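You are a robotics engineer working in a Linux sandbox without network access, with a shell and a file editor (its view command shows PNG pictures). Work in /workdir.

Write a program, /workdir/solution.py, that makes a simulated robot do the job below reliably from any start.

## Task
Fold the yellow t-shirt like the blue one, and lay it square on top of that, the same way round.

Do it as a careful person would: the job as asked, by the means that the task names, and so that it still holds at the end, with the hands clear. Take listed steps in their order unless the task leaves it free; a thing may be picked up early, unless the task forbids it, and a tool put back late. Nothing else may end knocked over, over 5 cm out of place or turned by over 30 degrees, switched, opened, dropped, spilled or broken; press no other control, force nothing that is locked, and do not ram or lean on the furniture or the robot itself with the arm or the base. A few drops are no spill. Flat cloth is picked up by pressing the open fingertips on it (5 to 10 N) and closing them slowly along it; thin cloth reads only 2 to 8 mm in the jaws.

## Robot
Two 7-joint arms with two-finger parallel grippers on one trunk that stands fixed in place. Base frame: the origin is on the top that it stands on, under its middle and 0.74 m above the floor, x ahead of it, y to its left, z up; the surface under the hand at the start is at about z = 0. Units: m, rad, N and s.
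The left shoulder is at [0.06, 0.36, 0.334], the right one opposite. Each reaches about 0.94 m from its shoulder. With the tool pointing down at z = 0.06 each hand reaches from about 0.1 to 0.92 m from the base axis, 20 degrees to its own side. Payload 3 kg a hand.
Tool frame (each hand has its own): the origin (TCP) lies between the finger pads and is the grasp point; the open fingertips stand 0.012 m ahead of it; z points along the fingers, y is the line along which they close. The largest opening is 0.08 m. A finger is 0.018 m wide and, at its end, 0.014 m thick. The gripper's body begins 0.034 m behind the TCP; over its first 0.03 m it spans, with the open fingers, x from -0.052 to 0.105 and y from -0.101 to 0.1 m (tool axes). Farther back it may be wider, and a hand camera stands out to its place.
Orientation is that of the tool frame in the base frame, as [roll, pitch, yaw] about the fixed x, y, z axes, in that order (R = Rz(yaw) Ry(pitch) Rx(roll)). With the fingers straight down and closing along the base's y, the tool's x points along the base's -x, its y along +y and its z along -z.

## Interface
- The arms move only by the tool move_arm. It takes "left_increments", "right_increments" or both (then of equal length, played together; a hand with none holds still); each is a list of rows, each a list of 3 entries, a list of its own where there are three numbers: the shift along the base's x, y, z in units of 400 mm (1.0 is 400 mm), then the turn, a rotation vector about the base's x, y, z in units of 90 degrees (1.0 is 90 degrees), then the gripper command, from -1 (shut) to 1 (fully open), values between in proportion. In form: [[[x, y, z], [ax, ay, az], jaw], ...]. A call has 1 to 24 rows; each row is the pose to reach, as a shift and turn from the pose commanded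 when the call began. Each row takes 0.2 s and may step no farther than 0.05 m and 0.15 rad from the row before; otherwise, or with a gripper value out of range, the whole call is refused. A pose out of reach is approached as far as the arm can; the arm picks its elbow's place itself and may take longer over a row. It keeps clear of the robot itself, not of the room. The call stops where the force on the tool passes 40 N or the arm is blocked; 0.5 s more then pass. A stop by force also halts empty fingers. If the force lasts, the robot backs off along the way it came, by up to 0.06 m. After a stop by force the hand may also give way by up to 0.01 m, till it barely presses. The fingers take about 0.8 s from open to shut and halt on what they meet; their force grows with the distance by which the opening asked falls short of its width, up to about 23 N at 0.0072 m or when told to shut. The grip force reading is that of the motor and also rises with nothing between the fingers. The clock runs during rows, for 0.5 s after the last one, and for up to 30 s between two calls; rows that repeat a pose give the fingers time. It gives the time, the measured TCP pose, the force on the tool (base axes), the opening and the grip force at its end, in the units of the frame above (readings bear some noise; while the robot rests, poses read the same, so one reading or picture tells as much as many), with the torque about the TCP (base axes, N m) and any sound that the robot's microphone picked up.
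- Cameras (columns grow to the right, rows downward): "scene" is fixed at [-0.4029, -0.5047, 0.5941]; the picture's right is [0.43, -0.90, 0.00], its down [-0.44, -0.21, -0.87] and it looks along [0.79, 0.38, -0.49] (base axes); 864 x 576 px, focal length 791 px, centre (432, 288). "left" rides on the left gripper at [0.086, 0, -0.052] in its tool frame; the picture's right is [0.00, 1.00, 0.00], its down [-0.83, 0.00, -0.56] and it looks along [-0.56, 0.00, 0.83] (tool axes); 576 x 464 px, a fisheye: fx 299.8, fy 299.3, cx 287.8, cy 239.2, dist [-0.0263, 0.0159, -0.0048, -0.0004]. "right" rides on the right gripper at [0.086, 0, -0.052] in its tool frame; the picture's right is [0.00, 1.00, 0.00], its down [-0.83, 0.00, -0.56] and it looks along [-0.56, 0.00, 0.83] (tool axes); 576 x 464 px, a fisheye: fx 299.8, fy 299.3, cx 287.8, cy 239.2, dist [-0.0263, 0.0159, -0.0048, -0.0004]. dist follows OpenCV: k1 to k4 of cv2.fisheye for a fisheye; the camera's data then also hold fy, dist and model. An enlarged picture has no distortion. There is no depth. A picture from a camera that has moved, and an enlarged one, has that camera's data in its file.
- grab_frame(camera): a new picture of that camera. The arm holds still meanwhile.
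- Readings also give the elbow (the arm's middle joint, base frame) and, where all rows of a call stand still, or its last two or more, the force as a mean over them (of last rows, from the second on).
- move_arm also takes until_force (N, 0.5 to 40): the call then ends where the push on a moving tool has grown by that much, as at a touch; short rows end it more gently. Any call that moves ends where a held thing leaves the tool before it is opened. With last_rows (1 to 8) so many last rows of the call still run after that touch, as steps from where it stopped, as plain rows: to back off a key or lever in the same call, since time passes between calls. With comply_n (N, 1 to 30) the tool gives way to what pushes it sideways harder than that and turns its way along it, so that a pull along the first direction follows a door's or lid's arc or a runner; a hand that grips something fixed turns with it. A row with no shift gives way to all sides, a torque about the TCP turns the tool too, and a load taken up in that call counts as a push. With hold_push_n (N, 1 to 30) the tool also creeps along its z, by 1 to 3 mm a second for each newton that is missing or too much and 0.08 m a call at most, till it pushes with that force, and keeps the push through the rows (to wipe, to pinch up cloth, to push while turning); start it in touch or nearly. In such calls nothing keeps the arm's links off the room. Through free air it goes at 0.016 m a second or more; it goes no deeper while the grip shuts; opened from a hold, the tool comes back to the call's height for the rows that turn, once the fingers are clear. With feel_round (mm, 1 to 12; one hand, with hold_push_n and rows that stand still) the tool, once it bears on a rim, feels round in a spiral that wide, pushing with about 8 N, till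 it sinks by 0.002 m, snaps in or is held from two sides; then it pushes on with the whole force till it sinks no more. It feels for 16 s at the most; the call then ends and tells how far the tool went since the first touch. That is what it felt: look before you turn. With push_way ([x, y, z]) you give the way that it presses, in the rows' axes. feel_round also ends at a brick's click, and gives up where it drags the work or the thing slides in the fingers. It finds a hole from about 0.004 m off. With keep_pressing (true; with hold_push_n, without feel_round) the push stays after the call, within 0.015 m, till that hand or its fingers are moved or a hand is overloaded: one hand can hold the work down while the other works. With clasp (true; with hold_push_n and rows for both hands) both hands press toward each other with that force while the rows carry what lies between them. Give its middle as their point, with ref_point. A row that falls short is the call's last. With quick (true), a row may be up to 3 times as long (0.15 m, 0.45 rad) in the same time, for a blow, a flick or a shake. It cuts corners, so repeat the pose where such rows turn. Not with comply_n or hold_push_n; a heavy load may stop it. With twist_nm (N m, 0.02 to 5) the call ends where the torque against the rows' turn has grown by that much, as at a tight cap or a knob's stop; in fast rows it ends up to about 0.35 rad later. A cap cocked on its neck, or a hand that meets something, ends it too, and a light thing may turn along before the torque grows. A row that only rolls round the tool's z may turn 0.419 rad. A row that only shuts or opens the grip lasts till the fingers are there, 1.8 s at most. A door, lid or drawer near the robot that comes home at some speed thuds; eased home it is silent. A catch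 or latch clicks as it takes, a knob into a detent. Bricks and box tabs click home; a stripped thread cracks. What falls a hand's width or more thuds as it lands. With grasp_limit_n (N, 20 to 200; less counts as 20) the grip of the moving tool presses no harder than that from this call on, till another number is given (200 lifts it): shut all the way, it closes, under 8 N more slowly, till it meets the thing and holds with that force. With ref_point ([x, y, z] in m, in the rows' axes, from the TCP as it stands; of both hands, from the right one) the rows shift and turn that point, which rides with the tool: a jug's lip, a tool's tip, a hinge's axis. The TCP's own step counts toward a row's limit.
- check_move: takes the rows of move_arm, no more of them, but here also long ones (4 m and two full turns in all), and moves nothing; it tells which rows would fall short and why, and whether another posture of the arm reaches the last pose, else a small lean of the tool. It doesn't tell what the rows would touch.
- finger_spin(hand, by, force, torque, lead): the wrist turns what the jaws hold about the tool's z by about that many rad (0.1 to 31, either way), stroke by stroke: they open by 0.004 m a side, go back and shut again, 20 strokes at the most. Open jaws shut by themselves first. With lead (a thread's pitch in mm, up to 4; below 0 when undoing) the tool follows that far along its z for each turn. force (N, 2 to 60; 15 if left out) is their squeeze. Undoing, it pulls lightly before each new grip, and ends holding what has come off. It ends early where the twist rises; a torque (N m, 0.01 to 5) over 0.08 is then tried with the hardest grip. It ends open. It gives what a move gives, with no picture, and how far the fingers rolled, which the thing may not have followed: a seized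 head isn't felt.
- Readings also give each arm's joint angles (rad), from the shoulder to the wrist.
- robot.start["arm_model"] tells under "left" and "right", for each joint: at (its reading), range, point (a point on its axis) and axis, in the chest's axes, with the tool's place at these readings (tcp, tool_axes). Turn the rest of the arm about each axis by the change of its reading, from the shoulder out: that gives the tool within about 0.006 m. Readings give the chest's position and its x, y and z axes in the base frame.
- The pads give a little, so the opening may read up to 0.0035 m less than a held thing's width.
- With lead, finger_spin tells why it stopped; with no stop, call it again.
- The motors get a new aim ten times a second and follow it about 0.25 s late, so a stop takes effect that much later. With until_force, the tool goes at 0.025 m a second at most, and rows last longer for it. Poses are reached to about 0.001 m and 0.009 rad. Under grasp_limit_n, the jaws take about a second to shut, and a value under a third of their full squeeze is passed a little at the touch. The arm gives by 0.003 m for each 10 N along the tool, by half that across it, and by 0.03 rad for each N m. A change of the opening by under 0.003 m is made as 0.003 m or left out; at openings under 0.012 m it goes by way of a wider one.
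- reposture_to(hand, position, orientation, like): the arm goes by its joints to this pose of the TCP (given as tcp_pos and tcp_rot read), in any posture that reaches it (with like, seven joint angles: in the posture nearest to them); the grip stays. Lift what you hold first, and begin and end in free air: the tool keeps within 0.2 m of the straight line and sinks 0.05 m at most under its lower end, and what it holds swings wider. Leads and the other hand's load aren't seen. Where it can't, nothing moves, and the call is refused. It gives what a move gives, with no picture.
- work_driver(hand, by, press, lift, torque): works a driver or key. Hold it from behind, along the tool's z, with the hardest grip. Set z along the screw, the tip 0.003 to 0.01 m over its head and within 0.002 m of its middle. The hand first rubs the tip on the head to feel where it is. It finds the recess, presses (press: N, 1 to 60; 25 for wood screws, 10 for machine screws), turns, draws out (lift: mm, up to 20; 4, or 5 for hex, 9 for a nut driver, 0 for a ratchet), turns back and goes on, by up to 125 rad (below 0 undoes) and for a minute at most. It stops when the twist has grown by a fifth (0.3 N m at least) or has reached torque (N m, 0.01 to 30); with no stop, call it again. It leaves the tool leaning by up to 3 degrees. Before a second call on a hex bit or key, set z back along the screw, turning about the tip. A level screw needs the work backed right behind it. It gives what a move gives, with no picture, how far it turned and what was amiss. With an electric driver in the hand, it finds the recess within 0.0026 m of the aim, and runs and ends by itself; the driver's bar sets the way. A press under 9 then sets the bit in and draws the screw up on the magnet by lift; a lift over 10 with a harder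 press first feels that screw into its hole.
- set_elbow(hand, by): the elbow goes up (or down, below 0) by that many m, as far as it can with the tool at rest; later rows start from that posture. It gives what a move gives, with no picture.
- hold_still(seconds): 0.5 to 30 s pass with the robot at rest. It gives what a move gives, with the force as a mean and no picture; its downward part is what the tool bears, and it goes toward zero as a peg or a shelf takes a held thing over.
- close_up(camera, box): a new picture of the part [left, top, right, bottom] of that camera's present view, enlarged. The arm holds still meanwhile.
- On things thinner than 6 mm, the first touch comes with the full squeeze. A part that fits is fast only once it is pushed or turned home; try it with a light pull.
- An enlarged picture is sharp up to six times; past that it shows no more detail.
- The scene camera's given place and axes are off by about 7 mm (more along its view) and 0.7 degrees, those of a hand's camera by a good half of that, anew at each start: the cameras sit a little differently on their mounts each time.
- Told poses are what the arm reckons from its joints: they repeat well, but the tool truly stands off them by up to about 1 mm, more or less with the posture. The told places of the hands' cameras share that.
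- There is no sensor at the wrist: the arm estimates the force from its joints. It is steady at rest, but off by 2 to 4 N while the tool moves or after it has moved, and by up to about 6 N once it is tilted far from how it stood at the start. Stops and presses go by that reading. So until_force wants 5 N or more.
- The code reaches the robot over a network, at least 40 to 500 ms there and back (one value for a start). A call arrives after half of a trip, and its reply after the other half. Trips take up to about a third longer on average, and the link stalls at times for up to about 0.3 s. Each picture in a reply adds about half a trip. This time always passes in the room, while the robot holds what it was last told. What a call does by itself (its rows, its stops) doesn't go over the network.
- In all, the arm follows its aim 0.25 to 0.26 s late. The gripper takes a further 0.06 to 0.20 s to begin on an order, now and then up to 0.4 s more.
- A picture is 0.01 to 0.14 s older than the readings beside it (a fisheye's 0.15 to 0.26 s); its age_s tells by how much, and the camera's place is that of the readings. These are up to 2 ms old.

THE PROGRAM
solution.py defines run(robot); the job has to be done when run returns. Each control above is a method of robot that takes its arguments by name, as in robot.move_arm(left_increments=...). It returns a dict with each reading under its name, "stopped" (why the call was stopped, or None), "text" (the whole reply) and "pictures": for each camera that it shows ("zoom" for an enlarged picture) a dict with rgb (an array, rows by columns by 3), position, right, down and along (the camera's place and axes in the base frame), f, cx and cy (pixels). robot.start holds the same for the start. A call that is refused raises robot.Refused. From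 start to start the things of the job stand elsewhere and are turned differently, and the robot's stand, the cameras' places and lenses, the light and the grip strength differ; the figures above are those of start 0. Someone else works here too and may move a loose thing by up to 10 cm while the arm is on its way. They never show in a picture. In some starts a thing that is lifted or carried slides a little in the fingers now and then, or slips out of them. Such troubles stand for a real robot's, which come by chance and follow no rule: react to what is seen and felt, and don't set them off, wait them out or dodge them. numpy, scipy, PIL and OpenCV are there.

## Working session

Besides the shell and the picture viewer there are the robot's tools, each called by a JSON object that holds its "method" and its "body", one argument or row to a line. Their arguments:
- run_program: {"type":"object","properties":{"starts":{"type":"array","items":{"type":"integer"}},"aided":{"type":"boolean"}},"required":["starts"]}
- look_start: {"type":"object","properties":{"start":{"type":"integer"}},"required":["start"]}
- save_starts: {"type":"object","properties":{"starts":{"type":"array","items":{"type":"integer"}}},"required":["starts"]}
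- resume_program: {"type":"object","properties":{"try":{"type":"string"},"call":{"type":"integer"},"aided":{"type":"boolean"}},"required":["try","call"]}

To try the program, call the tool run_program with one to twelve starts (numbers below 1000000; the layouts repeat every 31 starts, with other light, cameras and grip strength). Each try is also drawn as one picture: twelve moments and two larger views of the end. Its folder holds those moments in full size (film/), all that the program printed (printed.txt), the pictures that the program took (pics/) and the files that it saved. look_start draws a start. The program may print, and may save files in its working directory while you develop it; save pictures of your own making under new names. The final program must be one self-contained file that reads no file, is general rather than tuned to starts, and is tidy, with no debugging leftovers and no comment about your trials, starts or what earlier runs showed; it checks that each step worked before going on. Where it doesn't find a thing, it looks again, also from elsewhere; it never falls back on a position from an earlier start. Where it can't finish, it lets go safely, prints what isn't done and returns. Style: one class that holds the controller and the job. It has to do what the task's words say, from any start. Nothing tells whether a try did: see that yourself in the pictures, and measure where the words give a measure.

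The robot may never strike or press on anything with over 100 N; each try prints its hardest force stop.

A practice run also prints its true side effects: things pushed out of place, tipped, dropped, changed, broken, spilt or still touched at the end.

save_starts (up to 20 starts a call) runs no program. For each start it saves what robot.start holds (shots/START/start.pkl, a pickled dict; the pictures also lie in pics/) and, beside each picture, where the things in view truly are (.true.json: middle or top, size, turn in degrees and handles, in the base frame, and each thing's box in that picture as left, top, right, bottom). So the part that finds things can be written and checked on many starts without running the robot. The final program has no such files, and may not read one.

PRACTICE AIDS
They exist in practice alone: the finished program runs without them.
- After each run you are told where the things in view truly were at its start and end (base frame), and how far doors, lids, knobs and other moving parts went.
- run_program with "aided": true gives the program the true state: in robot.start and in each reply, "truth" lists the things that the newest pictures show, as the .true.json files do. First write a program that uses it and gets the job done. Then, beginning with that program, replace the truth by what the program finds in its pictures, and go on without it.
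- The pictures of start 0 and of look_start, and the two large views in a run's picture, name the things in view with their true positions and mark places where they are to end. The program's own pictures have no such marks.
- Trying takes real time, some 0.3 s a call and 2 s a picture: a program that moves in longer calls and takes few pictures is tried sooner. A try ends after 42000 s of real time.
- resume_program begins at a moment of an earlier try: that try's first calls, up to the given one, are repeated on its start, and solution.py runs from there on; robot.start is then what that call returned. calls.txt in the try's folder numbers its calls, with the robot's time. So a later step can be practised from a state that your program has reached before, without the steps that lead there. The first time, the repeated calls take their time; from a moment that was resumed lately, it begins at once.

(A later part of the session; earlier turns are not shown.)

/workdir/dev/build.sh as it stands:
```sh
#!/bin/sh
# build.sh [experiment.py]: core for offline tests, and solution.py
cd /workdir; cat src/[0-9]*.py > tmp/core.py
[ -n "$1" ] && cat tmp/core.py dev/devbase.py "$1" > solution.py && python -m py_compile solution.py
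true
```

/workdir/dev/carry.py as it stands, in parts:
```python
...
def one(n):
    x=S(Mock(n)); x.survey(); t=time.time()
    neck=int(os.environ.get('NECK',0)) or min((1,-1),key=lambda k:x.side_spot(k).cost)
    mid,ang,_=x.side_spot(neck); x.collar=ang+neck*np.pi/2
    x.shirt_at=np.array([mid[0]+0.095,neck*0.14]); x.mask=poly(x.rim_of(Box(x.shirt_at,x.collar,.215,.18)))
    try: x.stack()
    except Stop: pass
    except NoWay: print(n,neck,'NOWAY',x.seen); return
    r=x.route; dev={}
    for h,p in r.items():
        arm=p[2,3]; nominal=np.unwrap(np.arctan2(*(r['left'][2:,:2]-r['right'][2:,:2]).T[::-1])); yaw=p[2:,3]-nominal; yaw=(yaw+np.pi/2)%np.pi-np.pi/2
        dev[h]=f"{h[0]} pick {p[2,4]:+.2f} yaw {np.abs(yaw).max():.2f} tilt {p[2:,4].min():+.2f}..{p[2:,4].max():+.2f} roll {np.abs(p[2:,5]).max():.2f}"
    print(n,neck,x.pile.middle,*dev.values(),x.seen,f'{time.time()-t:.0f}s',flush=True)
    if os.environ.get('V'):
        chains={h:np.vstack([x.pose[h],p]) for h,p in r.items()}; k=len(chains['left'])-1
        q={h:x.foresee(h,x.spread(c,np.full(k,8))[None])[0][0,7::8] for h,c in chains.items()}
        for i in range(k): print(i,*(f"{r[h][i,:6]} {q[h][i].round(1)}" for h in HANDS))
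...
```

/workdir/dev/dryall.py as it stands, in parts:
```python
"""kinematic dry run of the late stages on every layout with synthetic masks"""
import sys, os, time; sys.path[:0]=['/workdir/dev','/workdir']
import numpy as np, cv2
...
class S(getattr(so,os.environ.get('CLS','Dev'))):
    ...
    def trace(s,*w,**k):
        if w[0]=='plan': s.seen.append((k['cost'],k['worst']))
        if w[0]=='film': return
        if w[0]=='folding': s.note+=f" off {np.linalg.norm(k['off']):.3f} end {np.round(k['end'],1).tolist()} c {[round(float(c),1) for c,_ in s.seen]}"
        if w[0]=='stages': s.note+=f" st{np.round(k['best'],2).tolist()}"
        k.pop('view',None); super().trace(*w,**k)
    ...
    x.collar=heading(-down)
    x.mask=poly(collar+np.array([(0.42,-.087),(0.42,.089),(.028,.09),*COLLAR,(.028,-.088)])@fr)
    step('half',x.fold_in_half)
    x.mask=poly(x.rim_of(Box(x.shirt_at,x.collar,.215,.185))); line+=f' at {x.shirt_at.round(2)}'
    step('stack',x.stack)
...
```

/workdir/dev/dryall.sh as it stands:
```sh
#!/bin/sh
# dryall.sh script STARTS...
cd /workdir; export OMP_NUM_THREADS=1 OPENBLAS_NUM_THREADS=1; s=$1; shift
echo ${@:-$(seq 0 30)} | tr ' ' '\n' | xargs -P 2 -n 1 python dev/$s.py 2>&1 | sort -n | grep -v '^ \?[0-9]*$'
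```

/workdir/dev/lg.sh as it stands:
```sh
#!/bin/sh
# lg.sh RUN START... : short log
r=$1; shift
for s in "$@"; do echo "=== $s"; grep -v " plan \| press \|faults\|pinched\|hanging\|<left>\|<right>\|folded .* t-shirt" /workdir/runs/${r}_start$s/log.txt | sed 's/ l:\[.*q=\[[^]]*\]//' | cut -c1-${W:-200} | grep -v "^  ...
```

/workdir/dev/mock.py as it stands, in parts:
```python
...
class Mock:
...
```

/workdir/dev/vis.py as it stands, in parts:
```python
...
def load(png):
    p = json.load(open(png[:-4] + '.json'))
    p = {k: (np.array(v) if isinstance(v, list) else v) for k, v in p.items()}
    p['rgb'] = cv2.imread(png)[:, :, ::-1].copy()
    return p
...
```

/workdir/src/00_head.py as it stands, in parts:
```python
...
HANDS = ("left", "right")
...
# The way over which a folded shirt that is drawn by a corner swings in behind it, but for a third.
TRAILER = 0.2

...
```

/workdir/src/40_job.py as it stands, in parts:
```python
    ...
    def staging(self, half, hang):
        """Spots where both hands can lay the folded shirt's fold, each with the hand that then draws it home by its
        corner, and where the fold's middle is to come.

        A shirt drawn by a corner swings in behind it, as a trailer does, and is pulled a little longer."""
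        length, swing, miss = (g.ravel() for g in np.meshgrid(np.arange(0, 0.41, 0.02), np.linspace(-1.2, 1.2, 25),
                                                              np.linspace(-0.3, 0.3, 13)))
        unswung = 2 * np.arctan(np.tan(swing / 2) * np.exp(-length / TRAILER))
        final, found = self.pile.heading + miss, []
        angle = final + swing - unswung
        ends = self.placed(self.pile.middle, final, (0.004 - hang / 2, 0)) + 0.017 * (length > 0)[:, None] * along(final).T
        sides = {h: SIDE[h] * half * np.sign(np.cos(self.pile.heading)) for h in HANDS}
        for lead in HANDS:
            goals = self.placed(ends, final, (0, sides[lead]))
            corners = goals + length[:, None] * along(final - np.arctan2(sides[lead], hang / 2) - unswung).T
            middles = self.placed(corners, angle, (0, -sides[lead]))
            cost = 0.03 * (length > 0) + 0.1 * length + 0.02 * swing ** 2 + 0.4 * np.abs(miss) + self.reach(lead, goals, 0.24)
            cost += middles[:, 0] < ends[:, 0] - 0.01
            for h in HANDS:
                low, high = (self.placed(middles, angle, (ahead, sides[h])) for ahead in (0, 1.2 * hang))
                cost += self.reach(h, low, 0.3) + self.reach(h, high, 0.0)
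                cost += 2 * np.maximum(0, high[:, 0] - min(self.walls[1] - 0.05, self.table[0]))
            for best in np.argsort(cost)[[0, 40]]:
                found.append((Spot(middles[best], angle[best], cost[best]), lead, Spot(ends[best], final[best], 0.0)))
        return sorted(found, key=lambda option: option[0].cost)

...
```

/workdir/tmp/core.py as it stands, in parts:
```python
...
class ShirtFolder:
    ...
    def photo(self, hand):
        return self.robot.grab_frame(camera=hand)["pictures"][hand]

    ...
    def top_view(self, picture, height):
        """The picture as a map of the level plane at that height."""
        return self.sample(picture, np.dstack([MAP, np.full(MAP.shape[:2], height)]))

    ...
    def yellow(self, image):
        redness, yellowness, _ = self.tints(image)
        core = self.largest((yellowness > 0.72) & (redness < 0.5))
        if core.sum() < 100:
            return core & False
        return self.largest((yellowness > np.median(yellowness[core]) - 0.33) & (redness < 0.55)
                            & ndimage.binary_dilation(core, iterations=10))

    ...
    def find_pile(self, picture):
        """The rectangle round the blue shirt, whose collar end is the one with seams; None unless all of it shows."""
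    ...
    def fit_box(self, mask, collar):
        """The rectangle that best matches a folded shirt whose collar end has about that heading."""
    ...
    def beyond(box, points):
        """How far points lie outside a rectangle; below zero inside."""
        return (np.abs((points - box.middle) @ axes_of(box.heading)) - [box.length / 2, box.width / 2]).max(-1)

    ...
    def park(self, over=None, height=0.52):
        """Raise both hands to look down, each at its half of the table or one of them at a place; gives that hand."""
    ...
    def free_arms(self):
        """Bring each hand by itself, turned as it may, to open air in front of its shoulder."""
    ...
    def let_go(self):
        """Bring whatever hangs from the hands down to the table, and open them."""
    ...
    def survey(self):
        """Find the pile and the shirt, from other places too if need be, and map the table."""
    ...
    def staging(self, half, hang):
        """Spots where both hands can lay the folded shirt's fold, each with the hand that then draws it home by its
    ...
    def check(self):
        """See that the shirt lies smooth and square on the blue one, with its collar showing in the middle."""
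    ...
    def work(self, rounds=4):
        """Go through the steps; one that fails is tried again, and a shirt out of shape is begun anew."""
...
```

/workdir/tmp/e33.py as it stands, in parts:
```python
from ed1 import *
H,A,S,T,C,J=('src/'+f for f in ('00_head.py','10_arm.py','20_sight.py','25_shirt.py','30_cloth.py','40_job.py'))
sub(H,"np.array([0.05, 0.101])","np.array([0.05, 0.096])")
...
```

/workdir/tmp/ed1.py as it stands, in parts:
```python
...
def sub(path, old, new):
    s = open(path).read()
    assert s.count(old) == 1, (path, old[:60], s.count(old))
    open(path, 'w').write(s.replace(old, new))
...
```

```bash
cd /workdir; cat > dev/stage.py <<'E'
import sys; sys.path[:0]=['/workdir/dev','/workdir']
from carry import *
for n in map(int,sys.argv[1:]):
    x=S(Mock(n)); x.survey()
    print(n,np.hstack(x.pile).round(3).tolist(),x.walls,[(np.round(np.r_[s.middle - e.middle, s.heading - e.heading, e.heading - x.pile.heading, s.cost], 2).tolist(), h[0]) for s, h, e in x.staging(0.07,0.18)[:3]])
E
sed -i "s/^    step('sides'.*//; s/ off {np.linalg.norm(k\['off'\]):.3f}//; s/(0.42,-.087),(0.42,.089),(.028,.09)/(0.42,-.083),(0.42,.08),(.028,.083)/; s/\.215,\.185/.207,.172/" dev/dryall.py; sed -i 's/neck\*0.14/neck*0.1/; s/\.215,\.18)/.207,.172)/' dev/carry.py
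dev/dryall.sh stage; dev/dryall.sh pileerr; cat > tmp/t3.py <<'E'
import sys; sys.path[:0]=['/workdir/dev','/workdir']
from carry import *
import vis
class Q(S):
    def look(s,height=0): return s.pic, s.yellow(s.top_view(s.pic,height))
    def trace(s,*w,**k):
        if w[0] in('check','square','packet'): print(w,{a:np.round(b,3) for a,b in k.items() if a!='lines'})
np.set_printoptions(precision=3)
x=Q(Mock(12)); x.survey(); x.pile=x.find_pile(vis.load('runs/032_start43/pics/141_zoom.png')); x.collar=x.pile.heading; print(x.pile)
for k in (169,184):
    x.pic=vis.load(f'runs/032_start43/pics/{k}_zoom.png')
    for f in (x.square_up,x.check):
        try: f()
        except (Stop,Trouble) as e: print(repr(e))
x.inspect=lambda l:(x.pic,x.look(.047)[1],x.fit_box(x.look(.047)[1],x.collar)); x.check(); x.free_arms(); print(x.pose); x.park(); print(x.pose)
E
python tmp/t3.py
```

```text
0 [0.224, -0.601, 0.077, 0.217, 0.178] [-0.2   0.65 -0.95  0.5 ] [([0.22, 0.19, 0.4, 0.05, 0.09], 'r'), ([0.19, 0.17, 0.37, 0.1, 0.11], 'r'), ([0.0, 0.0, 0.0, 0.0, 0.42], 'l')]
1 [0.274, 0.134, -3.0, 0.213, 0.18] [-0.2   1.   -0.85  0.58] [([0.0, 0.0, 0.0, 0.0, 0.0], 'l'), ([0.0, 0.0, 0.0, 0.0, 0.0], 'r'), ([0.0, 0.0, 0.0, 0.0, 0.02], 'l')]
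2 [0.297, 0.302, 2.607, 0.218, 0.181] [-0.22  1.   -0.75  0.7 ] [([0.0, 0.0, 0.0, 0.0, 0.14], 'l'), ([0.0, 0.0, 0.0, 0.0, 0.14], 'r'), ([0.0, 0.0, 0.0, 0.0, 0.16], 'l')]
3 [0.334, 0.114, 3.071, 0.215, 0.18] [-0.21  1.   -0.85  0.59] [([0.0, 0.0, 0.0, 0.0, 0.0], 'l'), ([0.0, 0.0, 0.0, 0.0, 0.0], 'r'), ([0.0, 0.0, 0.0, 0.0, 0.02], 'l')]
4 [0.297, 0.243, -2.756, 0.214, 0.179] [-0.21  1.   -0.74  0.69] [([0.0, 0.0, 0.0, 0.0, 0.01], 'l'), ([0.0, 0.0, 0.0, 0.0, 0.01], 'r'), ([0.0, 0.0, 0.0, 0.05, 0.03], 'l')]
5 [0.309, 0.237, 2.988, 0.213, 0.178] [-0.21  1.   -0.75  0.7 ] [([0.0, -0.0, 0.0, 0.0, 0.04], 'l'), ([0.0, 0.0, 0.0, 0.0, 0.04], 'r'), ([0.0, 0.0, 0.0, 0.05, 0.06], 'l')]
6 [0.209, -0.148, 0.611, 0.212, 0.181] [-0.2   0.66 -0.64  0.8 ] [([0.14, -0.02, 0.1, 0.0, 0.05], 'l'), ([0.21, -0.03, 0.25, 0.0, 0.06], 'l'), ([0.04, 0.13, 0.0, 0.0, 0.11], 'r')]
7 [0.329, 0.235, -3.047, 0.217, 0.181] [-0.22  1.   -0.74  0.69] [([0.0, 0.0, 0.0, 0.0, 0.0], 'l'), ([0.0, 0.0, 0.0, 0.0, 0.0], 'r'), ([0.0, 0.0, 0.0, 0.0, 0.02], 'l')]
8 [0.258, 0.113, -2.912, 0.212, 0.179] [-0.21  1.   -0.85  0.6 ] [([0.0, 0.0, 0.0, 0.0, 0.0], 'l'), ([0.0, 0.0, 0.0, 0.0, 0.0], 'r'), ([0.0, 0.0, 0.0, 0.0, 0.02], 'l')]
9 [0.356, 0.289, -3.003, 0.215, 0.178] [-0.22  1.   -0.75  0.69] [([0.0, 0.0, 0.0, 0.0, 0.0], 'l'), ([0.0, 0.0, 0.0, 0.0, 0.0], 'r'), ([0.0, 0.0, 0.0, 0.05, 0.03], 'l')]
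10 [0.155, -0.593, 0.033, 0.216, 0.177] [-0.2   0.66 -0.95  0.5 ] [([0.25, 0.19, 0.33, 0.0, 0.07], 'r'), ([0.23, 0.17, 0.23, 0.0, 0.09], 'r'), ([0.0, 0.0, 0.0, 0.0, 0.37], 'l')]
11 [0.296, -0.459, -0.541, 0.21, 0.173] [-0.2   0.65 -0.93  0.51] [([0.1, 0.01, 0.26, 0.3, 0.29], 'r'), ([0.09, -0.03, 0.34, 0.05, 0.3], 'r'), ([-0.01, -0.08, 0.3, 0.0, 0.34], 'l')]
12 [0.318, -0.505, 0.552, 0.215, 0.175] [-0.2   0.66 -0.94  0.5 ] [([0.07, 0.19, 0.0, 0.0, 0.05], 'r'), ([0.1, 0.22, 0.29, 0.0, 0.06], 'r'), ([0.0, 0.0, 0.0, 0.0, 0.23], 'l')]
13 [0.303, -0.221, -0.132, 0.213, 0.178] [-0.2   0.66 -0.74  0.69] [([0.11, -0.16, 0.41, 0.0, 0.06], 'l'), ([0.15, -0.21, 0.73, 0.0, 0.08], 'l'), ([0.1, 0.06, 0.0, 0.0, 0.1], 'r')]
14 [0.281, -0.239, 0.16, 0.215, 0.179] [-0.2   0.66 -0.64  0.8 ] [([0.14, -0.08, 0.0, 0.0, 0.06], 'l'), ([0.13, -0.1, 0.22, -0.05, 0.08], 'l'), ([0.1, 0.09, 0.1, 0.0, 0.12], 'r')]
15 [0.29, 0.212, 2.808, 0.213, 0.178] [-0.21  1.   -0.76  0.68] [([0.0, 0.0, 0.0, 0.0, 0.05], 'l'), ([0.0, 0.0, 0.0, 0.0, 0.05], 'r'), ([0.0, 0.0, 0.0, 0.05, 0.07], 'l')]
16 [0.318, 0.323, -3.138, 0.213, 0.178] [-0.22  1.   -0.75  0.69] [([0.0, 0.0, 0.0, 0.0, 0.07], 'l'), ([0.0, 0.0, 0.0, 0.0, 0.07], 'r'), ([0.0, 0.0, 0.0, 0.1, 0.1], 'l')]
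17 [0.314, 0.307, -2.953, 0.213, 0.176] [-0.21  1.   -0.75  0.68] [([0.0, 0.0, 0.0, 0.0, 0.04], 'l'), ([0.0, 0.0, 0.0, 0.0, 0.04], 'r'), ([0.0, 0.0, 0.0, 0.05, 0.06], 'l')]
18 [0.345, 0.227, -3.01, 0.212, 0.177] [-0.21  1.   -0.84  0.59] [([0.0, -0.0, 0.0, 0.0, 0.0], 'l'), ([0.0, 0.0, 0.0, 0.0, 0.0], 'r'), ([0.0, -0.0, 0.0, 0.0, 0.02], 'l')]
19 [0.193, -0.148, 0.455, 0.215, 0.182] [-0.2   0.6  -0.59  0.85] [([0.18, -0.05, 0.18, 0.0, 0.05], 'l'), ([0.17, -0.03, -0.12, 0.0, 0.07], 'l'), ([0.07, 0.14, 0.0, 0.0, 0.13], 'r')]
20 [0.255, -0.5, 0.311, 0.217, 0.178] [-0.2   0.66 -0.84  0.6 ] [([0.14, 0.19, 0.14, 0.0, 0.05], 'r'), ([0.19, 0.28, 0.0, 0.0, 0.06], 'r'), ([0.02, -0.01, 0.04, 0.0, 0.27], 'l')]
21 [0.214, 0.156, 3.084, 0.21, 0.176] [-0.21  1.   -0.85  0.59] [([0.0, 0.0, 0.0, 0.0, 0.02], 'l'), ([0.0, 0.0, 0.0, 0.0, 0.02], 'r'), ([0.0, 0.0, 0.0, 0.05, 0.04], 'l')]
22 [0.277, 0.232, 3.036, 0.215, 0.18] [-0.22  1.   -0.85  0.6 ] [([0.0, -0.0, 0.0, 0.0, 0.04], 'r'), ([0.0, 0.0, 0.0, 0.0, 0.04], 'l'), ([0.0, -0.0, 0.0, 0.05, 0.06], 'l')]
23 [0.241, 0.167, 2.702, 0.213, 0.179] [-0.21  1.   -0.85  0.59] [([0.0, 0.0, 0.0, 0.0, 0.04], 'l'), ([0.0, 0.0, 0.0, 0.0, 0.04], 'r'), ([0.0, 0.0, 0.0, 0.05, 0.06], 'l')]
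24 [0.302, 0.18, -2.589, 0.215, 0.181] [-0.21  1.   -0.75  0.69] [([0.0, 0.0, 0.0, 0.0, 0.01], 'l'), ([0.0, 0.0, 0.0, 0.0, 0.01], 'r'), ([0.0, 0.0, 0.0, 0.05, 0.04], 'r')]
25 [0.218, 0.166, 2.608, 0.216, 0.182] [-0.26  1.   -0.89  0.55] [([0.0, 0.0, 0.0, 0.0, 0.05], 'l'), ([0.0, 0.0, 0.0, 0.0, 0.05], 'r'), ([0.0, 0.0, 0.0, 0.05, 0.08], 'l')]
26 [0.317, -0.329, 0.303, 0.215, 0.176] [-0.2   0.66 -0.73  0.7 ] [([0.08, 0.11, 0.05, 0.0, 0.07], 'r'), ([0.13, 0.18, 0.0, 0.0, 0.07], 'r'), ([0.08, -0.03, 0.03, 0.0, 0.09], 'l')]
27 [0.276, 0.176, 3.087, 0.209, 0.176] [-0.21  1.   -0.85  0.59] [([0.0, 0.0, 0.0, 0.0, 0.0], 'l'), ([0.0, 0.0, 0.0, 0.0, 0.0], 'r'), ([0.0, 0.0, 0.0, 0.0, 0.02], 'l')]
28 [0.285, -0.54, -0.23, 0.214, 0.175] [-0.2   0.66 -0.93  0.5 ] [([0.16, 0.11, 0.33, 0.3, 0.23], 'r'), ([0.15, 0.08, 0.43, 0.3, 0.25], 'r'), ([0.0, 0.0, 0.0, 0.0, 0.32], 'l')]
29 [0.229, 0.07, 2.589, 0.214, 0.181] [-0.21  1.   -0.84  0.59] [([0.0, 0.0, 0.0, 0.0, 0.0], 'l'), ([0.0, 0.0, 0.0, 0.0, 0.0], 'r'), ([0.0, 0.0, 0.0, 0.0, 0.02], 'l')]
30 [0.354, 0.296, -2.961, 0.213, 0.177] [-0.21  1.   -0.75  0.69] [([0.0, 0.0, 0.0, 0.0, 0.0], 'l'), ([0.0, 0.0, 0.0, 0.0, 0.0], 'r'), ([0.0, 0.0, 0.0, -0.05, 0.03], 'l')]
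0 right [0.009 0.002] -0.025 0.217 0.178
3 left [0.002 0.003] +0.000 0.215 0.180
5 left [-0.006  0.004] +0.014 0.213 0.178
6 right [0.003 0.008] -0.000 0.212 0.181
7 left [-0.001  0.   ] -0.008 0.217 0.181
9 left [0. 0.] -0.017 0.215 0.178
10 right [-0.     0.005] -0.033 0.216 0.177
11 right [0.01  0.001] -0.017 0.210 0.173
12 right [-0.001  0.002] -0.011 0.215 0.175
13 right [-0.002 -0.001] -0.007 0.213 0.178
15 left [-0.004 -0.003] -0.016 0.213 0.178
16 left [-0.  0.] -0.004 0.213 0.178
17 left [ 0.002 -0.007] -0.014 0.213 0.176
20 right [-0.    -0.001] -0.014 0.217 0.178
22 left [0.001 0.005] +0.001 0.215 0.180
26 right [-0.003 -0.   ] -0.006 0.215 0.176
28 right [ 0.002 -0.003] -0.032 0.214 0.175
29 left [ 0.003 -0.001] -0.006 0.214 0.181
30 left [ 0.004 -0.001] -0.006 0.213 0.177
Box(middle=array([ 0.312, -0.504]), heading=np.float64(0.5534203609076642), length=np.float64(0.21478134263192988), width=np.float64(0.17648032302207617))
('square',) {'miss': np.float64(0.026), 'shift': array([ 0.021, -0.009]), 'turn': np.float64(-0.093)}
Stop()
('packet',) {'box': array([ 0.29 , -0.508,  0.647,  0.209,  0.196]), 'over': np.float64(0.01), 'fill': np.float64(1.011)}
Mess('the shirt is not folded neatly')
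('square',) {'miss': np.float64(0.016), 'shift': array([ 0.001, -0.003]), 'turn': np.float64(-0.007)}
('packet',) {'box': array([ 0.308, -0.503,  0.561,  0.214,  0.195]), 'over': np.float64(0.009), 'fill': np.float64(1.003)}
Mess('the shirt is not folded neatly')
('check',) {'front': np.float64(0.618), 'offset': array([-0.003,  0.012]), 'bare': np.float64(0.0), 'rough': np.float32(0.081), 'miss': np.float64(0.015), 'turn': np.float64(0.003), 'size': array([0.224, 0.201])}
{'left': array([0.38 , 0.22 , 0.4  , 0.487, 0.069, 0.249, 0.08 ]), 'right': array([ 0.38 , -0.22 ,  0.4  , -0.002, -0.   ,  0.   ,  0.08 ])}
{'left': array([0.38 , 0.312, 0.52 , 0.04 , 0.364, 0.009, 0.08 ]), 'right': array([ 0.38, -0.34,  0.52, -0.  ,  0.35, -0.  ,  0.08])}
```

```bash
cd /workdir; cat > tmp/e.py <<'E'
from ed1 import *
H,A,S,T,C,J=('src/'+f for f in ('00_head.py','10_arm.py','20_sight.py','25_shirt.py','30_cloth.py','40_job.py'))
sub(H,"TRAILER = 0.2","TRAILER = 0.18")
sub(J,"np.linspace(-1.2, 1.2, 25)","np.linspace(-1.4, 1.4, 29)")
sub(J,"np.linspace(-0.3, 0.3, 13)","np.linspace(-0.06, 0.06, 5)")
E
PYTHONPATH=tmp python tmp/e.py && dev/build.sh dev/e12.py; dev/dryall.sh stage 0 11 28; export OMP_NUM_THREADS=1; (NECK=1 timeout 500 python dev/dryall.py 28 11 > tmp/d1.txt 2>&1 &  NECK=-1 timeout 500 python dev/dryall.py 29 16 > tmp/d2.txt 2>&1; wait); cat tmp/d1.txt tmp/d2.txt
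```

```text
0 [0.224, -0.601, 0.077, 0.217, 0.178] [-0.2   0.65 -0.95  0.5 ] [([0.22, 0.19, 0.41, 0.03, 0.08], 'r'), ([0.2, 0.2, 0.24, 0.06, 0.1], 'r'), ([0.0, 0.0, 0.0, 0.0, 0.42], 'l')]
11 [0.296, -0.459, -0.541, 0.21, 0.173] [-0.2   0.65 -0.93  0.51] [([0.08, -0.03, 0.41, 0.0, 0.28], 'r'), ([0.07, -0.03, 0.36, 0.03, 0.29], 'r'), ([-0.01, -0.1, 0.45, 0.0, 0.33], 'l')]
28 [0.285, -0.54, -0.23, 0.214, 0.175] [-0.2   0.66 -0.93  0.5 ] [([0.16, 0.05, 0.46, 0.06, 0.25], 'r'), ([0.14, 0.05, 0.23, 0.06, 0.26], 'r'), ([0.0, 0.0, 0.0, 0.0, 0.32], 'l')]
28 neck 1 dc 0.003 spot [0.27 0.02] -0.00 | half 0.1 11.8 0.0 cost 11.8 worst 11 tilt 0.79 noway 0 13s at [0.36 0.12] | stack 0.3 0.0 0.0 10.8 end [-1.4, -0.2, 0.4, 1.8, 0.2, -0.4] c [10.8] cost 10.8 worst 7 tilt 0.52 noway 0 23s
11 neck 1 dc 0.002 spot [0.26 0.03] -0.00 | half 0.1 9.7 0.0 cost 9.7 worst 9 tilt 0.58 noway 0 9s at [0.35 0.12] | stack 4.2 0.0 0.0 9.6 end [-1.7, -0.2, 0.3, 1.5, -0.2, -0.1] c [9.6] cost 9.6 worst 7 tilt 0.69 noway 0 36s FAIL a hand fell short of its way
29 neck -1 dc -0.052 spot [ 0.22 -0.36] -0.05 | half 0.1 3.9 0.0 cost 3.9 worst 2 tilt 0.53 noway 0 3s at [ 0.32 -0.19] | stack 0.1 0.0 0.0 16.6 end [-2.0, -0.5, -0.3, 3.9, 0.0, -0.5] c [16.6] cost 16.6 worst 6 tilt 1.01 noway 0 74s
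16 neck -1 dc -0.025 spot [ 0.22 -0.36] -0.05 | half 0.1 8.1 0.0 cost 8.1 worst 5 tilt 0.67 noway 0 2s at [ 0.32 -0.09] | stack 0.1 0.0 11.6 end [1.5, 0.5, 0.5, 1.5, -0.4, 0.4] c [11.6] cost 11.6 worst 4 tilt 0.62 noway 0 25s
```

```bash
cd /workdir; for s in 31 42 43 45 50; do grep -A12 " half " runs/032_start$s/log.txt | grep -m3 "plan\|pinched" | cut -c1-330; done; tail -12 tmp/dry_start11/log.txt | cut -c1-400; grep -A8 " half " tmp/dry_start28/log.txt | cut -c1-330
```

```text
 222.1  1428 plan cost=8.655 worst=0.008
 245.4  1524 pinched l:[ 0.424 -0.157  0.019 -2.936 -0.412 -0.109] F[-1.2, -2.0, 2.7] w=0.004 q=[0.6, 0.9, 0.4, 1.6, 0.0, 1.0, -2.1] r:[ 0.284 -0.159  0.016 -0.009  0.     0.104] F[-0.5, -1.6, 0.9] w=0.004 q=[0.1, 0.4, 0.7, 2.9, 1.0, -0.3, -0.2]
 249.2  1581 plan cost=0.043 worst=0.0
 315.1  1858 plan cost=6.413 worst=0.006
 336.2  1900 pinched l:[ 0.455 -0.157  0.02  -3.128 -0.354 -0.105] F[-1.8, 0.2, 2.8] w=0.0032 q=[0.7, 0.9, 0.2, 1.4, 0.1, 1.1, -2.3] r:[ 0.302 -0.156  0.017 -0.152 -0.033  0.105] F[0.2, -0.7, -0.2] w=0.0038 q=[0.3, 0.4, 0.5, 2.9, 0.7, -0.3, 0.3]
 340.1  1934 plan cost=0.034 worst=0.0
 235.2  1450 plan cost=9.345 worst=0.009
 257.7  1519 pinched l:[ 0.438 -0.164  0.019 -3.119 -0.358 -0.11 ] F[-2.3, -2.5, 1.8] w=0.0033 q=[0.6, 1.0, 0.4, 1.5, -0.1, 1.1, -2.2] r:[ 0.294 -0.161  0.017 -0.182 -0.045  0.105] F[0.1, -0.8, 4.0] w=0.0043 q=[0.2, 0.4, 0.7, 2.9, 0.8, -0.3, 0.2]
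 261.6  1569 plan cost=0.029 worst=0.0
 304.9  1884 plan cost=6.921 worst=0.004
 318.0  1915 pinched l:[0.432 0.145 0.019 0.151 0.616 0.11 ] F[-2.2, 1.9, -3.7] w=0.002 q=[0.2, 0.6, 0.3, 2.2, 0.1, 1.0, 0.5] r:[ 0.285  0.149  0.018  0.072 -0.08   0.114] F[-0.8, 0.7, 1.8] w=0.0029 q=[0.8, 0.6, 0.3, 2.2, -0.7, 0.3, 1.6]
 323.1  1951 plan cost=0.028 worst=0.0
 350.2  2303 plan cost=9.218 worst=0.008
 373.1  2344 pinched l:[ 0.403  0.178  0.02  -2.91  -0.461 -0.11 ] F[2.0, 1.2, -0.6] w=0.0043 q=[0.5, 0.4, -0.1, 2.4, 0.3, 0.8, -2.8] r:[ 0.265  0.17   0.019  3.093  0.377 -0.116] F[0.9, -1.7, 1.4] w=0.0036 q=[1.6, 0.7, -0.4, 2.2, -0.6, 0.2, -1.2]
 377.8  2391 plan cost=0.033 worst=0.0
  64.0    14 survey table=[ 0.652 -0.91   0.486] walls=[-0.2    0.652 -0.93   0.506] pile=[ 0.296 -0.459 -0.541  0.21   0.173] shirt=[ 0.138 -0.134]
  64.0    14 plan cost=0.028 worst=0.0
  66.1    14 plan cost=0.028 worst=0.0
  68.2    14 packet box=[0.346 0.122 1.571 0.208 0.172] over=0.0 fill=1.021
  68.2    14 carry hang=0.18 gaps=[0.036 0.036] options=[([0.08, -0.03, 0.41, 0.0, 0.28], 'right'), ([0.07, -0.03, 0.36, 0.06, 0.29], 'right'), ([-0.01, -0.1, 0.45, 0.0, 0.32], 'left')]
  68.2    22   faults [(0, 'r.joint', 0.009), (0, 'r.lag', 0.026), (1, 'r.lag', 0.011), (2, 'l.table', 0.008), (2, 'arms', 0.008), (5, 'r.joint', 0.01), (5, 'r.self', 0.009), (6, 'r.joint', 0.013), (6, 'r.self', 0.015), (7, 'l.joint', 0.014), (10, 'arms', 0.016), (11, 'arms', 0.018), (12, 'arms', 0.042), (13, 'arms', 0.046)] {'left': [[0.4, 0.08, 0.3, -2.4, -0.35, 0.12], [0.33, -0.31, 0.23, -1.7, 
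  68.2    25   faults [(0, 'r.lag', 0.015), (1, 'arms', 0.014), (2, 'l.wall', 0.013), (2, 'r.joint', 0.061), (2, 'arms', 0.029), (3, 'r.joint', 0.051), (3, 'arms', 0.024), (8, 'arms', 0.008), (10, 'arms', 0.008), (11, 'arms', 0.008), (12, 'arms', 0.057), (13, 'arms', 0.049), (15, 'r.table', 0.01), (16, 'r.table', 0.008)] {'left': [[0.4, 0.08, 0.3, 0.3, 0.19, -0.53], [0.33, -0.31, 0.23, 1.12, 0.29,
  68.2    47 plan cost=9.553 worst=0.006
  79.0    47 press z=[18.581 17.671] push=[0.    0.988]
  80.9    47 pinched l:[ 0.417  0.043  0.019 -3.09  -0.323 -0.11 ] F[0, 0, 0] w=0.006 q=[0.5, 0.5, 0.1, 2.2, 0.1, 0.7, -2.5] r:[ 0.275  0.043  0.018 -0.084 -0.149  0.11 ] F[0, 0, np.float64(0.9876510733080774)] w=0.006 q=[1.3, 0.5, -0.2, 2.6, -0.2, -0.0, 1.4]
  80.9    47 folding lead=right drawn=[-0.114  0.043] pile=[ 0.296 -0.459 -0.541  0.21   0.173] end=[-1.696 -0.215  0.319  1.454 -0.226 -0.062]
  93.0    47 short []
  27.6     2 half landing=[0.356 0.225] radius=0.183
  27.6     5   faults [(1, 'r.joint', 0.007), (1, 'arms', 0.017), (2, 'l.table', 0.018), (2, 'r.joint', 0.013), (2, 'r.lag', 0.007), (2, 'arms', 0.008), (3, 'l.table', 0.01), (3, 'arms', 0.045), (4, 'arms', 0.085), (5, 'arms', 0.079), (6, 'arms', 0.033), (7, 'arms', 0.053), (8, 'arms', 0.049), (9, 'arms', 0.025)] {'left': [[0.4,
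  27.6     6   faults [(1, 'r.joint', 0.014), (1, 'arms', 0.016), (2, 'l.table', 0.013), (2, 'r.joint', 0.011), (2, 'arms', 0.025), (3, 'l.table', 0.008), (3, 'arms', 0.035), (7, 'arms', 0.007), (8, 'arms', 0.012), (9, 'arms', 0.011)] {'left': [[0.4, -0.06, 0.31, -2.38, -0.44, 0.31], [0.42, 0.22, 0.06, -3.06, -0.74, -0.15]], 'ri
  27.6     8   faults [(1, 'arms', 0.011), (2, 'arms', 0.029), (3, 'arms', 0.009)] {'left': [[0.4, -0.06, 0.31, -0.68, 0.94, -1.03], [0.42, 0.22, 0.06, -0.07, 0.91, 0.08]], 'right': [[0.44, -0.23, 0.3, 2.99, -0.02, -0.45], [0.29, 0.21, 0.06, 3.25, 0.68, -0.15]]}
  27.6     8 plan cost=26.749 worst=0.009
  27.6    10   faults [(2, 'l.table', 0.009), (2, 'arms', 0.028), (3, 'arms', 0.024)] {'left': [[0.4, -0.06, 0.31, -2.25, -0.43, 0.18], [0.42, 0.25, 0.06, -3.03, -0.58, -0.24]], 'right': [[0.44, -0.23, 0.3, 0.34, 0.06, 0.49], [0.29, 0.25, 0.06, 0.08, -0.33, 0.14]]}
  27.6    12   faults [(0, 'l.lag', 0.02), (1, 'arms', 0.009), (2, 'l.table', 0.012), (2, 'r.joint', 0.007), (2, 'arms', 0.027), (3, 'l.table', 0.009), (3, 'r.joint', 0.007), (3, 'arms', 0.025), (4, 'arms', 0.011), (5, 'arms', 0.007), (6, 'arms', 0.018), (7, 'arms', 0.022), (8, 'arms', 0.028), (9, 'arms', 0.026)] {'left': [[0.4,
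  27.6    13   faults [(0, 'l.wall', 0.011), (1, 'r.lag', 0.007), (1, 'arms', 0.012), (2, 'arms', 0.052), (3, 'l.wall', 0.014), (3, 'arms', 0.054), (4, 'l.wall', 0.011), (7, 'l.wall', 0.007), (7, 'arms', 0.012), (8, 'arms', 0.027), (9, 'l.wall', 0.013)] {'left': [[0.4, -0.06, 0.31, -0.64, 1.41, -1.13], [0.42, 0.25, 0.06, 0.08, 1
  27.6    15   faults [(1, 'arms', 0.009), (2, 'r.joint', 0.01), (2, 'arms', 0.026), (3, 'arms', 0.024), (4, 'r.joint', 0.01), (4, 'arms', 0.007), (6, 'arms', 0.009), (7, 'arms', 0.007)] {'left': [[0.4, -0.06, 0.31, 0.07, 0.88, -1.01], [0.42, 0.25, 0.06, -0.18, 0.39, -0.47]], 'right': [[0.44, -0.23, 0.3, 0.41, 0.15, 0.49], [0.29
```

```bash
cd /workdir; cat > dev/e12.py <<'E'


class Enough(Exception):
    pass


class Timed(Dev):
    def take_lowest(self, hand):
        length = super().take_lowest(hand)
        if self.began > 230:
            raise Enough
        return length

    def shake_out(self):
        self.began = self.state['time']
        if self.began > 230 and self.beyond(self.pile, self.shirt_at) > 0:
            raise Enough
        super().shake_out()


def run(robot):
    x = Timed(robot)
    try:
        x.work(4)
    except Enough:
        x.trace('enough')
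        x.let_go()
    x.park()
    for h in HANDS:
        x.photo(h)
E
dev/build.sh dev/e12.py
```

```text
(no output)
```

{"method": "run_program", "body": {
  "starts": [33,40,47,55,56,60],
  "aided": true
}}

```text
start 33: the program ran to its end; ended at 294 s after 109 calls; force stops 1, the hardest at 57 N; side effects: none; picture: runs/033_start33/film.png
truly, at the start (base frame, m): yellow t-shirt middle [0.248, -0.088, 0.022], its own corners (two of the hem, then the upper outer ends) [[0.303, -0.08, 0.003], [0.243, -0.092, 0.002], [0.234, -0.019, 0.001], [0.258, -0.21, 0.002]], the middle of its top edge [0.194, -0.108, 0.002], 22% lying open
truly, at the end (base frame, m): yellow t-shirt middle [0.34, -0.01, 0.006], its own corners (two of the hem, then the upper outer ends) [[0.268, 0.218, 0.045], [0.52, 0.132, 0.001], [0.497, -0.181, 0.008], [0.397, 0.004, 0.007]], the middle of its top edge [0.263, -0.206, 0.01], 66% lying open

start 40: the program ran to its end; ended at 380 s after 149 calls; force stops 1, the hardest at 57 N; side effects: none; picture: runs/033_start40/film.png
truly, at the start (base frame, m): yellow t-shirt middle [0.228, -0.099, 0.022], its own corners (two of the hem, then the upper outer ends) [[0.277, -0.073, 0.003], [0.224, -0.105, 0.002], [0.192, -0.039, 0.001], [0.277, -0.212, 0.002]], the middle of its top edge [0.184, -0.136, 0.002], 22% lying open
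truly, at the end (base frame, m): yellow t-shirt middle [0.362, 0.296, 0.057], its own corners (two of the hem, then the upper outer ends) [[0.277, 0.24, 0.043], [0.28, 0.352, 0.044], [0.301, 0.338, 0.06], [0.307, 0.343, 0.072]], the middle of its top edge [0.245, 0.292, 0.043], 26% lying open
Done: the yellow shirt lies folded on the blue one.

start 47: the program ran to its end; ended at 394 s after 147 calls; force stops 0; side effects: none; picture: runs/033_start47/film.png
truly, at the start (base frame, m): yellow t-shirt middle [0.239, -0.121, 0.022], its own corners (two of the hem, then the upper outer ends) [[0.293, -0.107, 0.003], [0.234, -0.126, 0.002], [0.218, -0.054, 0.001], [0.261, -0.242, 0.002]], the middle of its top edge [0.188, -0.147, 0.002], 22% lying open
truly, at the end (base frame, m): yellow t-shirt middle [0.409, -0.197, 0.025], its own corners (two of the hem, then the upper outer ends) [[0.442, 0.007, 0.002], [0.363, -0.104, 0.002], [0.37, -0.225, 0.02], [0.371, -0.083, 0.027]], the middle of its top edge [0.375, -0.25, 0.018], 24% lying open

start 55: the program ran to its end; ended at 496 s after 202 calls; force stops 2, the hardest at 69 N; side effects: none; picture: runs/033_start55/film.png
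truly, at the start (base frame, m): yellow t-shirt middle [0.208, -0.097, 0.022], its own corners (two of the hem, then the upper outer ends) [[0.245, -0.056, 0.003], [0.207, -0.104, 0.002], [0.153, -0.054, 0.001], [0.295, -0.185, 0.002]], the middle of its top edge [0.181, -0.148, 0.002], 21% lying open; folded blue t-shirt middle [0.296, 0.181, 0.031], turned 121.0 degrees; folded white t-shirt middle [0.291, 0.176, 0.01], turned 119.0 degrees
truly, at the end (base frame, m): yellow t-shirt middle [0.42, -0.252, 0.022], its own corners (two of the hem, then the upper outer ends) [[0.353, -0.121, 0.002], [0.427, -0.057, 0.009], [0.394, -0.256, 0.001], [0.359, -0.266, 0.03]], the middle of its top edge [0.36, -0.3, 0.002], 26% lying open

start 56: the program ran to its end; ended at 411 s after 135 calls; force stops 2, the hardest at 70 N; side effects: none; picture: runs/033_start56/film.png
truly, at the start (base frame, m): yellow t-shirt middle [0.257, -0.19, 0.022], its own corners (two of the hem, then the upper outer ends) [[0.31, -0.172, 0.003], [0.253, -0.195, 0.002], [0.232, -0.124, 0.001], [0.288, -0.309, 0.002]], the middle of its top edge [0.208, -0.219, 0.002], 22% lying open
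truly, at the end (base frame, m): yellow t-shirt middle [0.286, -0.412, 0.007], its own corners (two of the hem, then the upper outer ends) [[0.219, -0.183, 0.004], [0.328, -0.212, 0.002], [0.477, -0.46, -0.001], [0.303, -0.521, 0.016]], the middle of its top edge [0.27, -0.607, 0.002], 63% lying open

start 60: the program ran to its end; ended at 430 s after 138 calls; force stops 2, the hardest at 54 N; side effects: none; picture: runs/033_start60/film.png
truly, at the start (base frame, m): yellow t-shirt middle [0.227, -0.143, 0.022], its own corners (two of the hem, then the upper outer ends) [[0.281, -0.128, 0.003], [0.222, -0.148, 0.002], [0.205, -0.076, 0.001], [0.25, -0.263, 0.002]], the middle of its top edge [0.176, -0.169, 0.002], 22% lying open; folded blue t-shirt middle [0.227, 0.073, 0.031], turned 58.0 degrees
truly, at the end (base frame, m): yellow t-shirt middle [0.338, -0.362, 0.008], its own corners (two of the hem, then the upper outer ends) [[0.369, -0.151, 0.002], [0.274, -0.147, 0.005], [0.375, -0.475, 0.012], [0.528, -0.405, 0.001]], the middle of its top edge [0.316, -0.551, 0.002], 62% lying open
```

```bash
cd /workdir; W=200 dev/lg.sh 033 33 40 47 55 56 60 | grep -v "past\|<scene>" | sed 's/the force on the tool changed by as much.*//; s/survey table.*//' | grep -v "^ *[0-9.]* *[0-9]* *$"
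```

```text
=== 33
  37.9   303 state length=0.436
  56.8   523 state length=0.5
  78.0   745 STOP stopped in row 4 (right hand): 
  78.0   745 state span=0.47
  92.9   829 slanting shape=[ 0.413  0.205  0.024 -0.074  0.362  0.864  0.306  0.269] error=0.009 neck=1 wanted=1
 127.7  1026 state span=0.395
 141.7  1089 lie shape=[ 0.125  0.082  0.172  0.069  0.393  0.386  0.232 -0.279] error=0.015 front=0.158
 152.8  1105 STOP stopped in row 4 (left hand): 
 152.8  1105 state TROUBLE fold_side something stands under a hand
 157.6  1112 lie shape=[ 0.072  0.094  0.132  0.176  0.389  0.366 -0.439  1.333] error=0.013 front=0.152
 171.6  1158 STOP stopped in row 2 (right hand): the force on the tool passed its limit at 57 N (the readings are from after the stop); the commanded pose is 
 186.4  1261 state span=0.394
 198.5  1313 lie shape=[0.102 0.059 0.142 0.181 0.439 0.41  0.115 0.744] error=0.008 front=0.196
 222.8  1416 state span=0.393
 235.1  1487 lie shape=[ 0.102  0.023  0.172  0.155  0.444  0.408 -0.639  1.656] error=0.011 front=0.242
 247.3  1510 STOP stopped in row 3 (left hand): 
 247.3  1510 state TROUBLE fold_side something stands under a hand
 252.1  1521 lie shape=[ 0.076  0.077  0.131  0.195  0.444  0.373 -0.451  1.499] error=0.01 front=0.291
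 278.0  1684 state span=0.393
 289.5  1741 lie shape=[0.027 0.157 0.131 0.15  0.423 0.413 0.142 0.929] error=0.01 front=0.357
 289.5  1741 state TROUBLE fold_side the shirt does not come to lie flat
 289.5  1741 enough
=== 40
  29.9   221 state length=0.38
  54.8   516 state length=0.5
  78.1   752 state span=0.527
  94.2   822 slanting shape=[ 0.432  0.138  0.084 -0.223 -0.194  1.095  0.007  0.281] error=0.005 neck=-1 wanted=-1
 124.8   948 state span=0.393
 137.6  1015 lie shape=[0.084 0.15  0.142 0.096 0.405 0.428 0.071 0.867] error=0.004 front=0.271
 166.5  1136 state span=0.393
 178.8  1198 lie shape=[0.08  0.076 0.16  0.155 0.423 0.434 0.04  0.741] error=0.003 front=0.805
 194.3  1238 STOP stopped in row 2 (right hand): the force on the tool passed its limit at 57 N (the readings are from after the stop); the commanded pose is 
 206.1  1318 STOP stopped in row 6 (left hand): 
 206.1  1318 state span=0.389
 218.3  1376 lie shape=[0.087 0.094 0.149 0.136 0.424 0.43  0.026 0.825] error=0.002 front=0.251
 246.2  1472 strip box=[ 0.305 -0.373 -1.686  0.415  0.161] over=0.008
 246.2  1472 half landing=[ 0.279 -0.569] radius=0.19
 267.8  1585 hem shift=[-0.     0.011] spans=[0.133 0.13 ]
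 267.8  1590 hem shift=[-0.005  0.009] spans=[0.128 0.13 ]
 286.6  1663 packet box=[ 0.337 -0.083 -1.723  0.202  0.165] over=0.005 fill=1.017
 286.6  1663 carry hang=0.176 gaps=[0.036 0.04 ] options=[([0.0, 0.0, 0.0, 0.0, 0.0], 'left'), ([0.0, 0.0, 0.0, 0.0, 0.0], 'right'), ([0.0, 0.0, 0.0, -0.03, 0.02], 'left')]
 332.4  1818 folding lead=left drawn=[0. 0.] pile=[ 0.358  0.29  -2.992  0.216  0.179] end=[ 1.897  0.485  0.331  1.546 -0.236  0.424]
 340.5  1905 state film
 351.3  2043 state film
 365.7  2128 square miss=0.014 shift=[-0.004  0.005] turn=0.039
 365.7  2129 packet box=[ 0.354  0.293 -3.026  0.223  0.169] over=0.01 fill=1.013
 365.7  2136 check front=0.87 offset=[-0.002  0.004] bare=0.0 rough=0.06300000101327896 miss=0.013 turn=-0.034 size=[0.234 0.188]
=== 47
  30.0   214 state length=0.378
  50.2   436 state length=0.488
  79.4   666 STOP stopped in row 6 (left hand): 
  79.4   666 state span=0.5
  94.1   776 slanting shape=[ 0.364  0.201  0.081 -0.224  0.025  1.038  0.002  0.28 ] error=0.009 neck=-1 wanted=-1
 139.3   988 STOP stopped in row 6 (left hand): 
 139.3   988 state span=0.389
 156.7  1061 lie shape=[0.085 0.179 0.153 0.119 0.411 0.433 0.095 0.712] error=0.004 front=0.21
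 184.7  1173 state span=0.394
 199.3  1242 lie shape=[0.079 0.07  0.16  0.158 0.426 0.439 0.03  0.828] error=0.003 front=0.5
 224.5  1397 strip box=[ 0.304 -0.365 -1.639  0.423  0.155] over=0.006
 224.5  1397 half landing=[ 0.287 -0.567] radius=0.192
 244.0  1486 hem shift=[-0.007  0.008] spans=[0.137 0.122]
 244.0  1490 hem shift=[-0.017  0.012] spans=[0.126 0.122]
 272.7  1622 packet box=[ 0.309 -0.089 -1.692  0.21   0.161] over=0.008 fill=1.011
 272.7  1622 carry hang=0.189 gaps=[0.036 0.036] options=[([0.0, 0.0, 0.0, 0.0, 0.07], 'left'), ([0.0, 0.0, 0.0, 0.0, 0.07], 'right'), ([0.0, 0.0, 0.0, -0.03, 0.09], 'left')]
 316.8  1736 folding lead=left drawn=[0. 0.] pile=[ 0.323  0.317 -3.129  0.214  0.176] end=[-1.517 -0.192 -0.563  1.564 -0.242  0.387]
 324.9  1829 state film
 335.4  1946 state film
 347.6  1990 square miss=0.014 shift=[0.004 0.003] turn=-0.029
 347.6  1992 packet box=[ 0.332  0.317 -3.097  0.209  0.18 ] over=0.016 fill=1.005
 347.6  1992 state TROUBLE check the shirt is not folded neatly
 369.3  2135 state length=0.36
 384.9  2225 enough
=== 55
  22.3   165 state length=0.326
  43.3   474 state length=0.49
  67.3   733 STOP stopped in row 4 (left hand): 
  67.3   733 state span=0.467
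  71.4   766 state length=0.492
  93.3   945 STOP stopped in row 3 (left hand): 
  93.3   945 state span=0.449
  98.0   981 state length=0.5
 119.7  1142 STOP stopped in row 6 (left hand): 
 119.7  1142 state span=0.523
 135.4  1211 slanting shape=[ 0.428  0.153 -0.009 -0.126  0.149  1.067  0.236  0.288] error=0.007 neck=-1 wanted=-1
 152.8  1263 STOP stopped in row 2 (right hand): the force on the tool passed its limit at 69 N (the readings are from after the stop); the commanded pose is 
 167.9  1374 state span=0.394
 180.2  1440 lie shape=[0.081 0.18  0.144 0.1   0.402 0.433 0.098 0.991] error=0.006 front=0.243
 208.3  1559 state span=0.394
 222.0  1649 lie shape=[0.089 0.066 0.161 0.163 0.426 0.435 0.083 0.822] error=0.003 front=0.619
 237.1  1698 STOP stopped in row 2 (right hand): the force on the tool passed its limit at 58 N (the readings are from after the stop); the commanded pose is 
 251.3  1802 state span=0.394
 263.1  1856 lie shape=[0.08  0.111 0.148 0.115 0.424 0.437 0.052 0.911] error=0.003 front=0.255
 289.4  1930 strip box=[ 0.296 -0.386 -1.66   0.418  0.161] over=0.012
 289.4  1930 half landing=[ 0.273 -0.589] radius=0.194
 314.6  2021 hem shift=[-0.004  0.007] spans=[0.122 0.124]
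 314.6  2023 hem shift=[-0.007  0.012] spans=[0.129 0.124]
 334.6  2084 packet box=[ 0.31  -0.129 -1.673  0.21   0.17 ] over=0.006 fill=1.016
 334.6  2084 carry hang=0.184 gaps=[0.036 0.04 ] options=[([0.0, 0.0, 0.0, 0.0, 0.02], 'left'), ([0.0, 0.0, 0.0, 0.0, 0.02], 'right'), ([0.0, 0.0, 0.0, -0.06, 0.04], 'left')]
 382.3  2349 folding lead=right drawn=[0. 0.] pile=[ 0.294  0.183 -2.589  0.217  0.179] end=[-1.023 -0.075 -0.403  2.108 -0.064  0.342]
 390.4  2425 state film
 403.5  2555 state film
 415.5  2584 square miss=0.028 shift=[0.007 0.016] turn=0.126
 415.5  2584 pull
 442.8  2686 square miss=0.023 shift=[-0.001  0.   ] turn=0.017
 442.8  2688 packet box=[ 0.299  0.185 -2.596  0.206  0.204] over=0.017 fill=0.978
 442.8  2688 state TROUBLE check the shirt is not folded neatly
 468.5  2822 state length=0.352
 487.4  3003 enough
=== 56
  32.2   232 state length=0.394
  52.2   479 state length=0.488
  80.4   728 STOP stopped in row 6 (left hand): 
  80.4   728 state span=0.525
  94.0   807 slanting shape=[ 0.393  0.174  0.101 -0.214  0.062  1.057 -0.075  0.279] error=0.007 neck=-1 wanted=-1
 131.4   959 state span=0.394
 146.8  1024 lie shape=[0.087 0.155 0.157 0.116 0.4   0.426 0.141 0.457] error=0.004 front=0.365
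 166.6  1084 STOP stopped in row 1 (right hand): the force on the tool passed its limit at 52 N (the readings are from after the stop); the commanded pose is 
 178.6  1146 state span=0.395
 191.5  1203 lie shape=[0.08  0.102 0.157 0.173 0.427 0.394 0.055 0.559] error=0.005 front=0.798
 221.7  1340 state span=0.393
 235.2  1401 lie shape=[0.096 0.024 0.127 0.146 0.438 0.396 0.045 1.219] error=0.005 front=0.268
 262.8  1513 state span=0.395
 277.4  1590 lie shape=[ 0.072  0.035  0.143  0.198  0.427  0.373 -0.013  0.999] error=0.007 front=0.616
 306.2  1755 state span=0.393
 319.5  1815 lie shape=[0.085 0.041 0.126 0.19  0.444 0.371 0.001 1.183] error=0.006 front=0.369
 350.0  1932 state span=0.394
 364.9  1998 lie shape=[ 0.092  0.025  0.138  0.207  0.43   0.37  -0.012  1.028] error=0.005 front=0.636
 380.4  2033 STOP stopped in row 2 (right hand): the force on the tool passed its limit at 70 N (the readings are from after the stop); the commanded pose is 
 395.7  2120 state span=0.392
 403.6  2164 state TROUBLE fold_side the shirt does not come to lie flat
 403.6  2164 enough
=== 60
  33.5   307 state length=0.424
  54.9   491 state length=0.5
  84.9   773 state span=0.529
 101.1   921 slanting shape=[ 0.414  0.164  0.081 -0.208 -0.106  1.088 -0.112  0.279] error=0.007 neck=-1 wanted=-1
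 137.2  1087 state span=0.394
 152.1  1152 lie shape=[0.086 0.131 0.157 0.137 0.421 0.428 0.073 0.642] error=0.003 front=0.94
 168.5  1181 STOP stopped in row 1 (right hand): the force on the tool passed its limit at 50 N (the readings are from after the stop); the commanded pose is 
 182.8  1266 state span=0.394
 196.5  1328 lie shape=[ 0.078  0.113  0.146  0.185  0.436  0.384 -0.098  0.77 ] error=0.005 front=0.411
 231.1  1485 STOP stopped in row 6 (left hand): 
 231.1  1485 state span=0.389
 245.1  1559 lie shape=[ 0.087 -0.006  0.134  0.196  0.436  0.373  0.066  1.219] error=0.007 front=0.76
 283.8  1759 state span=0.394
 301.7  1833 lie shape=[ 0.091  0.044  0.138  0.157  0.437  0.381 -0.113  1.163] error=0.005 front=0.277
 316.8  1863 STOP stopped in row 2 (right hand): the force on the tool passed its limit at 54 N (the readings are from after the stop); the commanded pose is 
 332.1  1959 state span=0.394
 345.4  2022 lie shape=[0.084 0.004 0.134 0.204 0.437 0.361 0.015 1.169] error=0.007 front=0.749
 375.6  2139 state span=0.394
 389.0  2194 lie shape=[ 0.085  0.045  0.132  0.157  0.446  0.378 -0.131  1.242] error=0.005 front=0.412
 415.0  2273 state span=0.394
 422.9  2311 state TROUBLE fold_side the shirt does not come to lie flat
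 422.9  2311 enough
```

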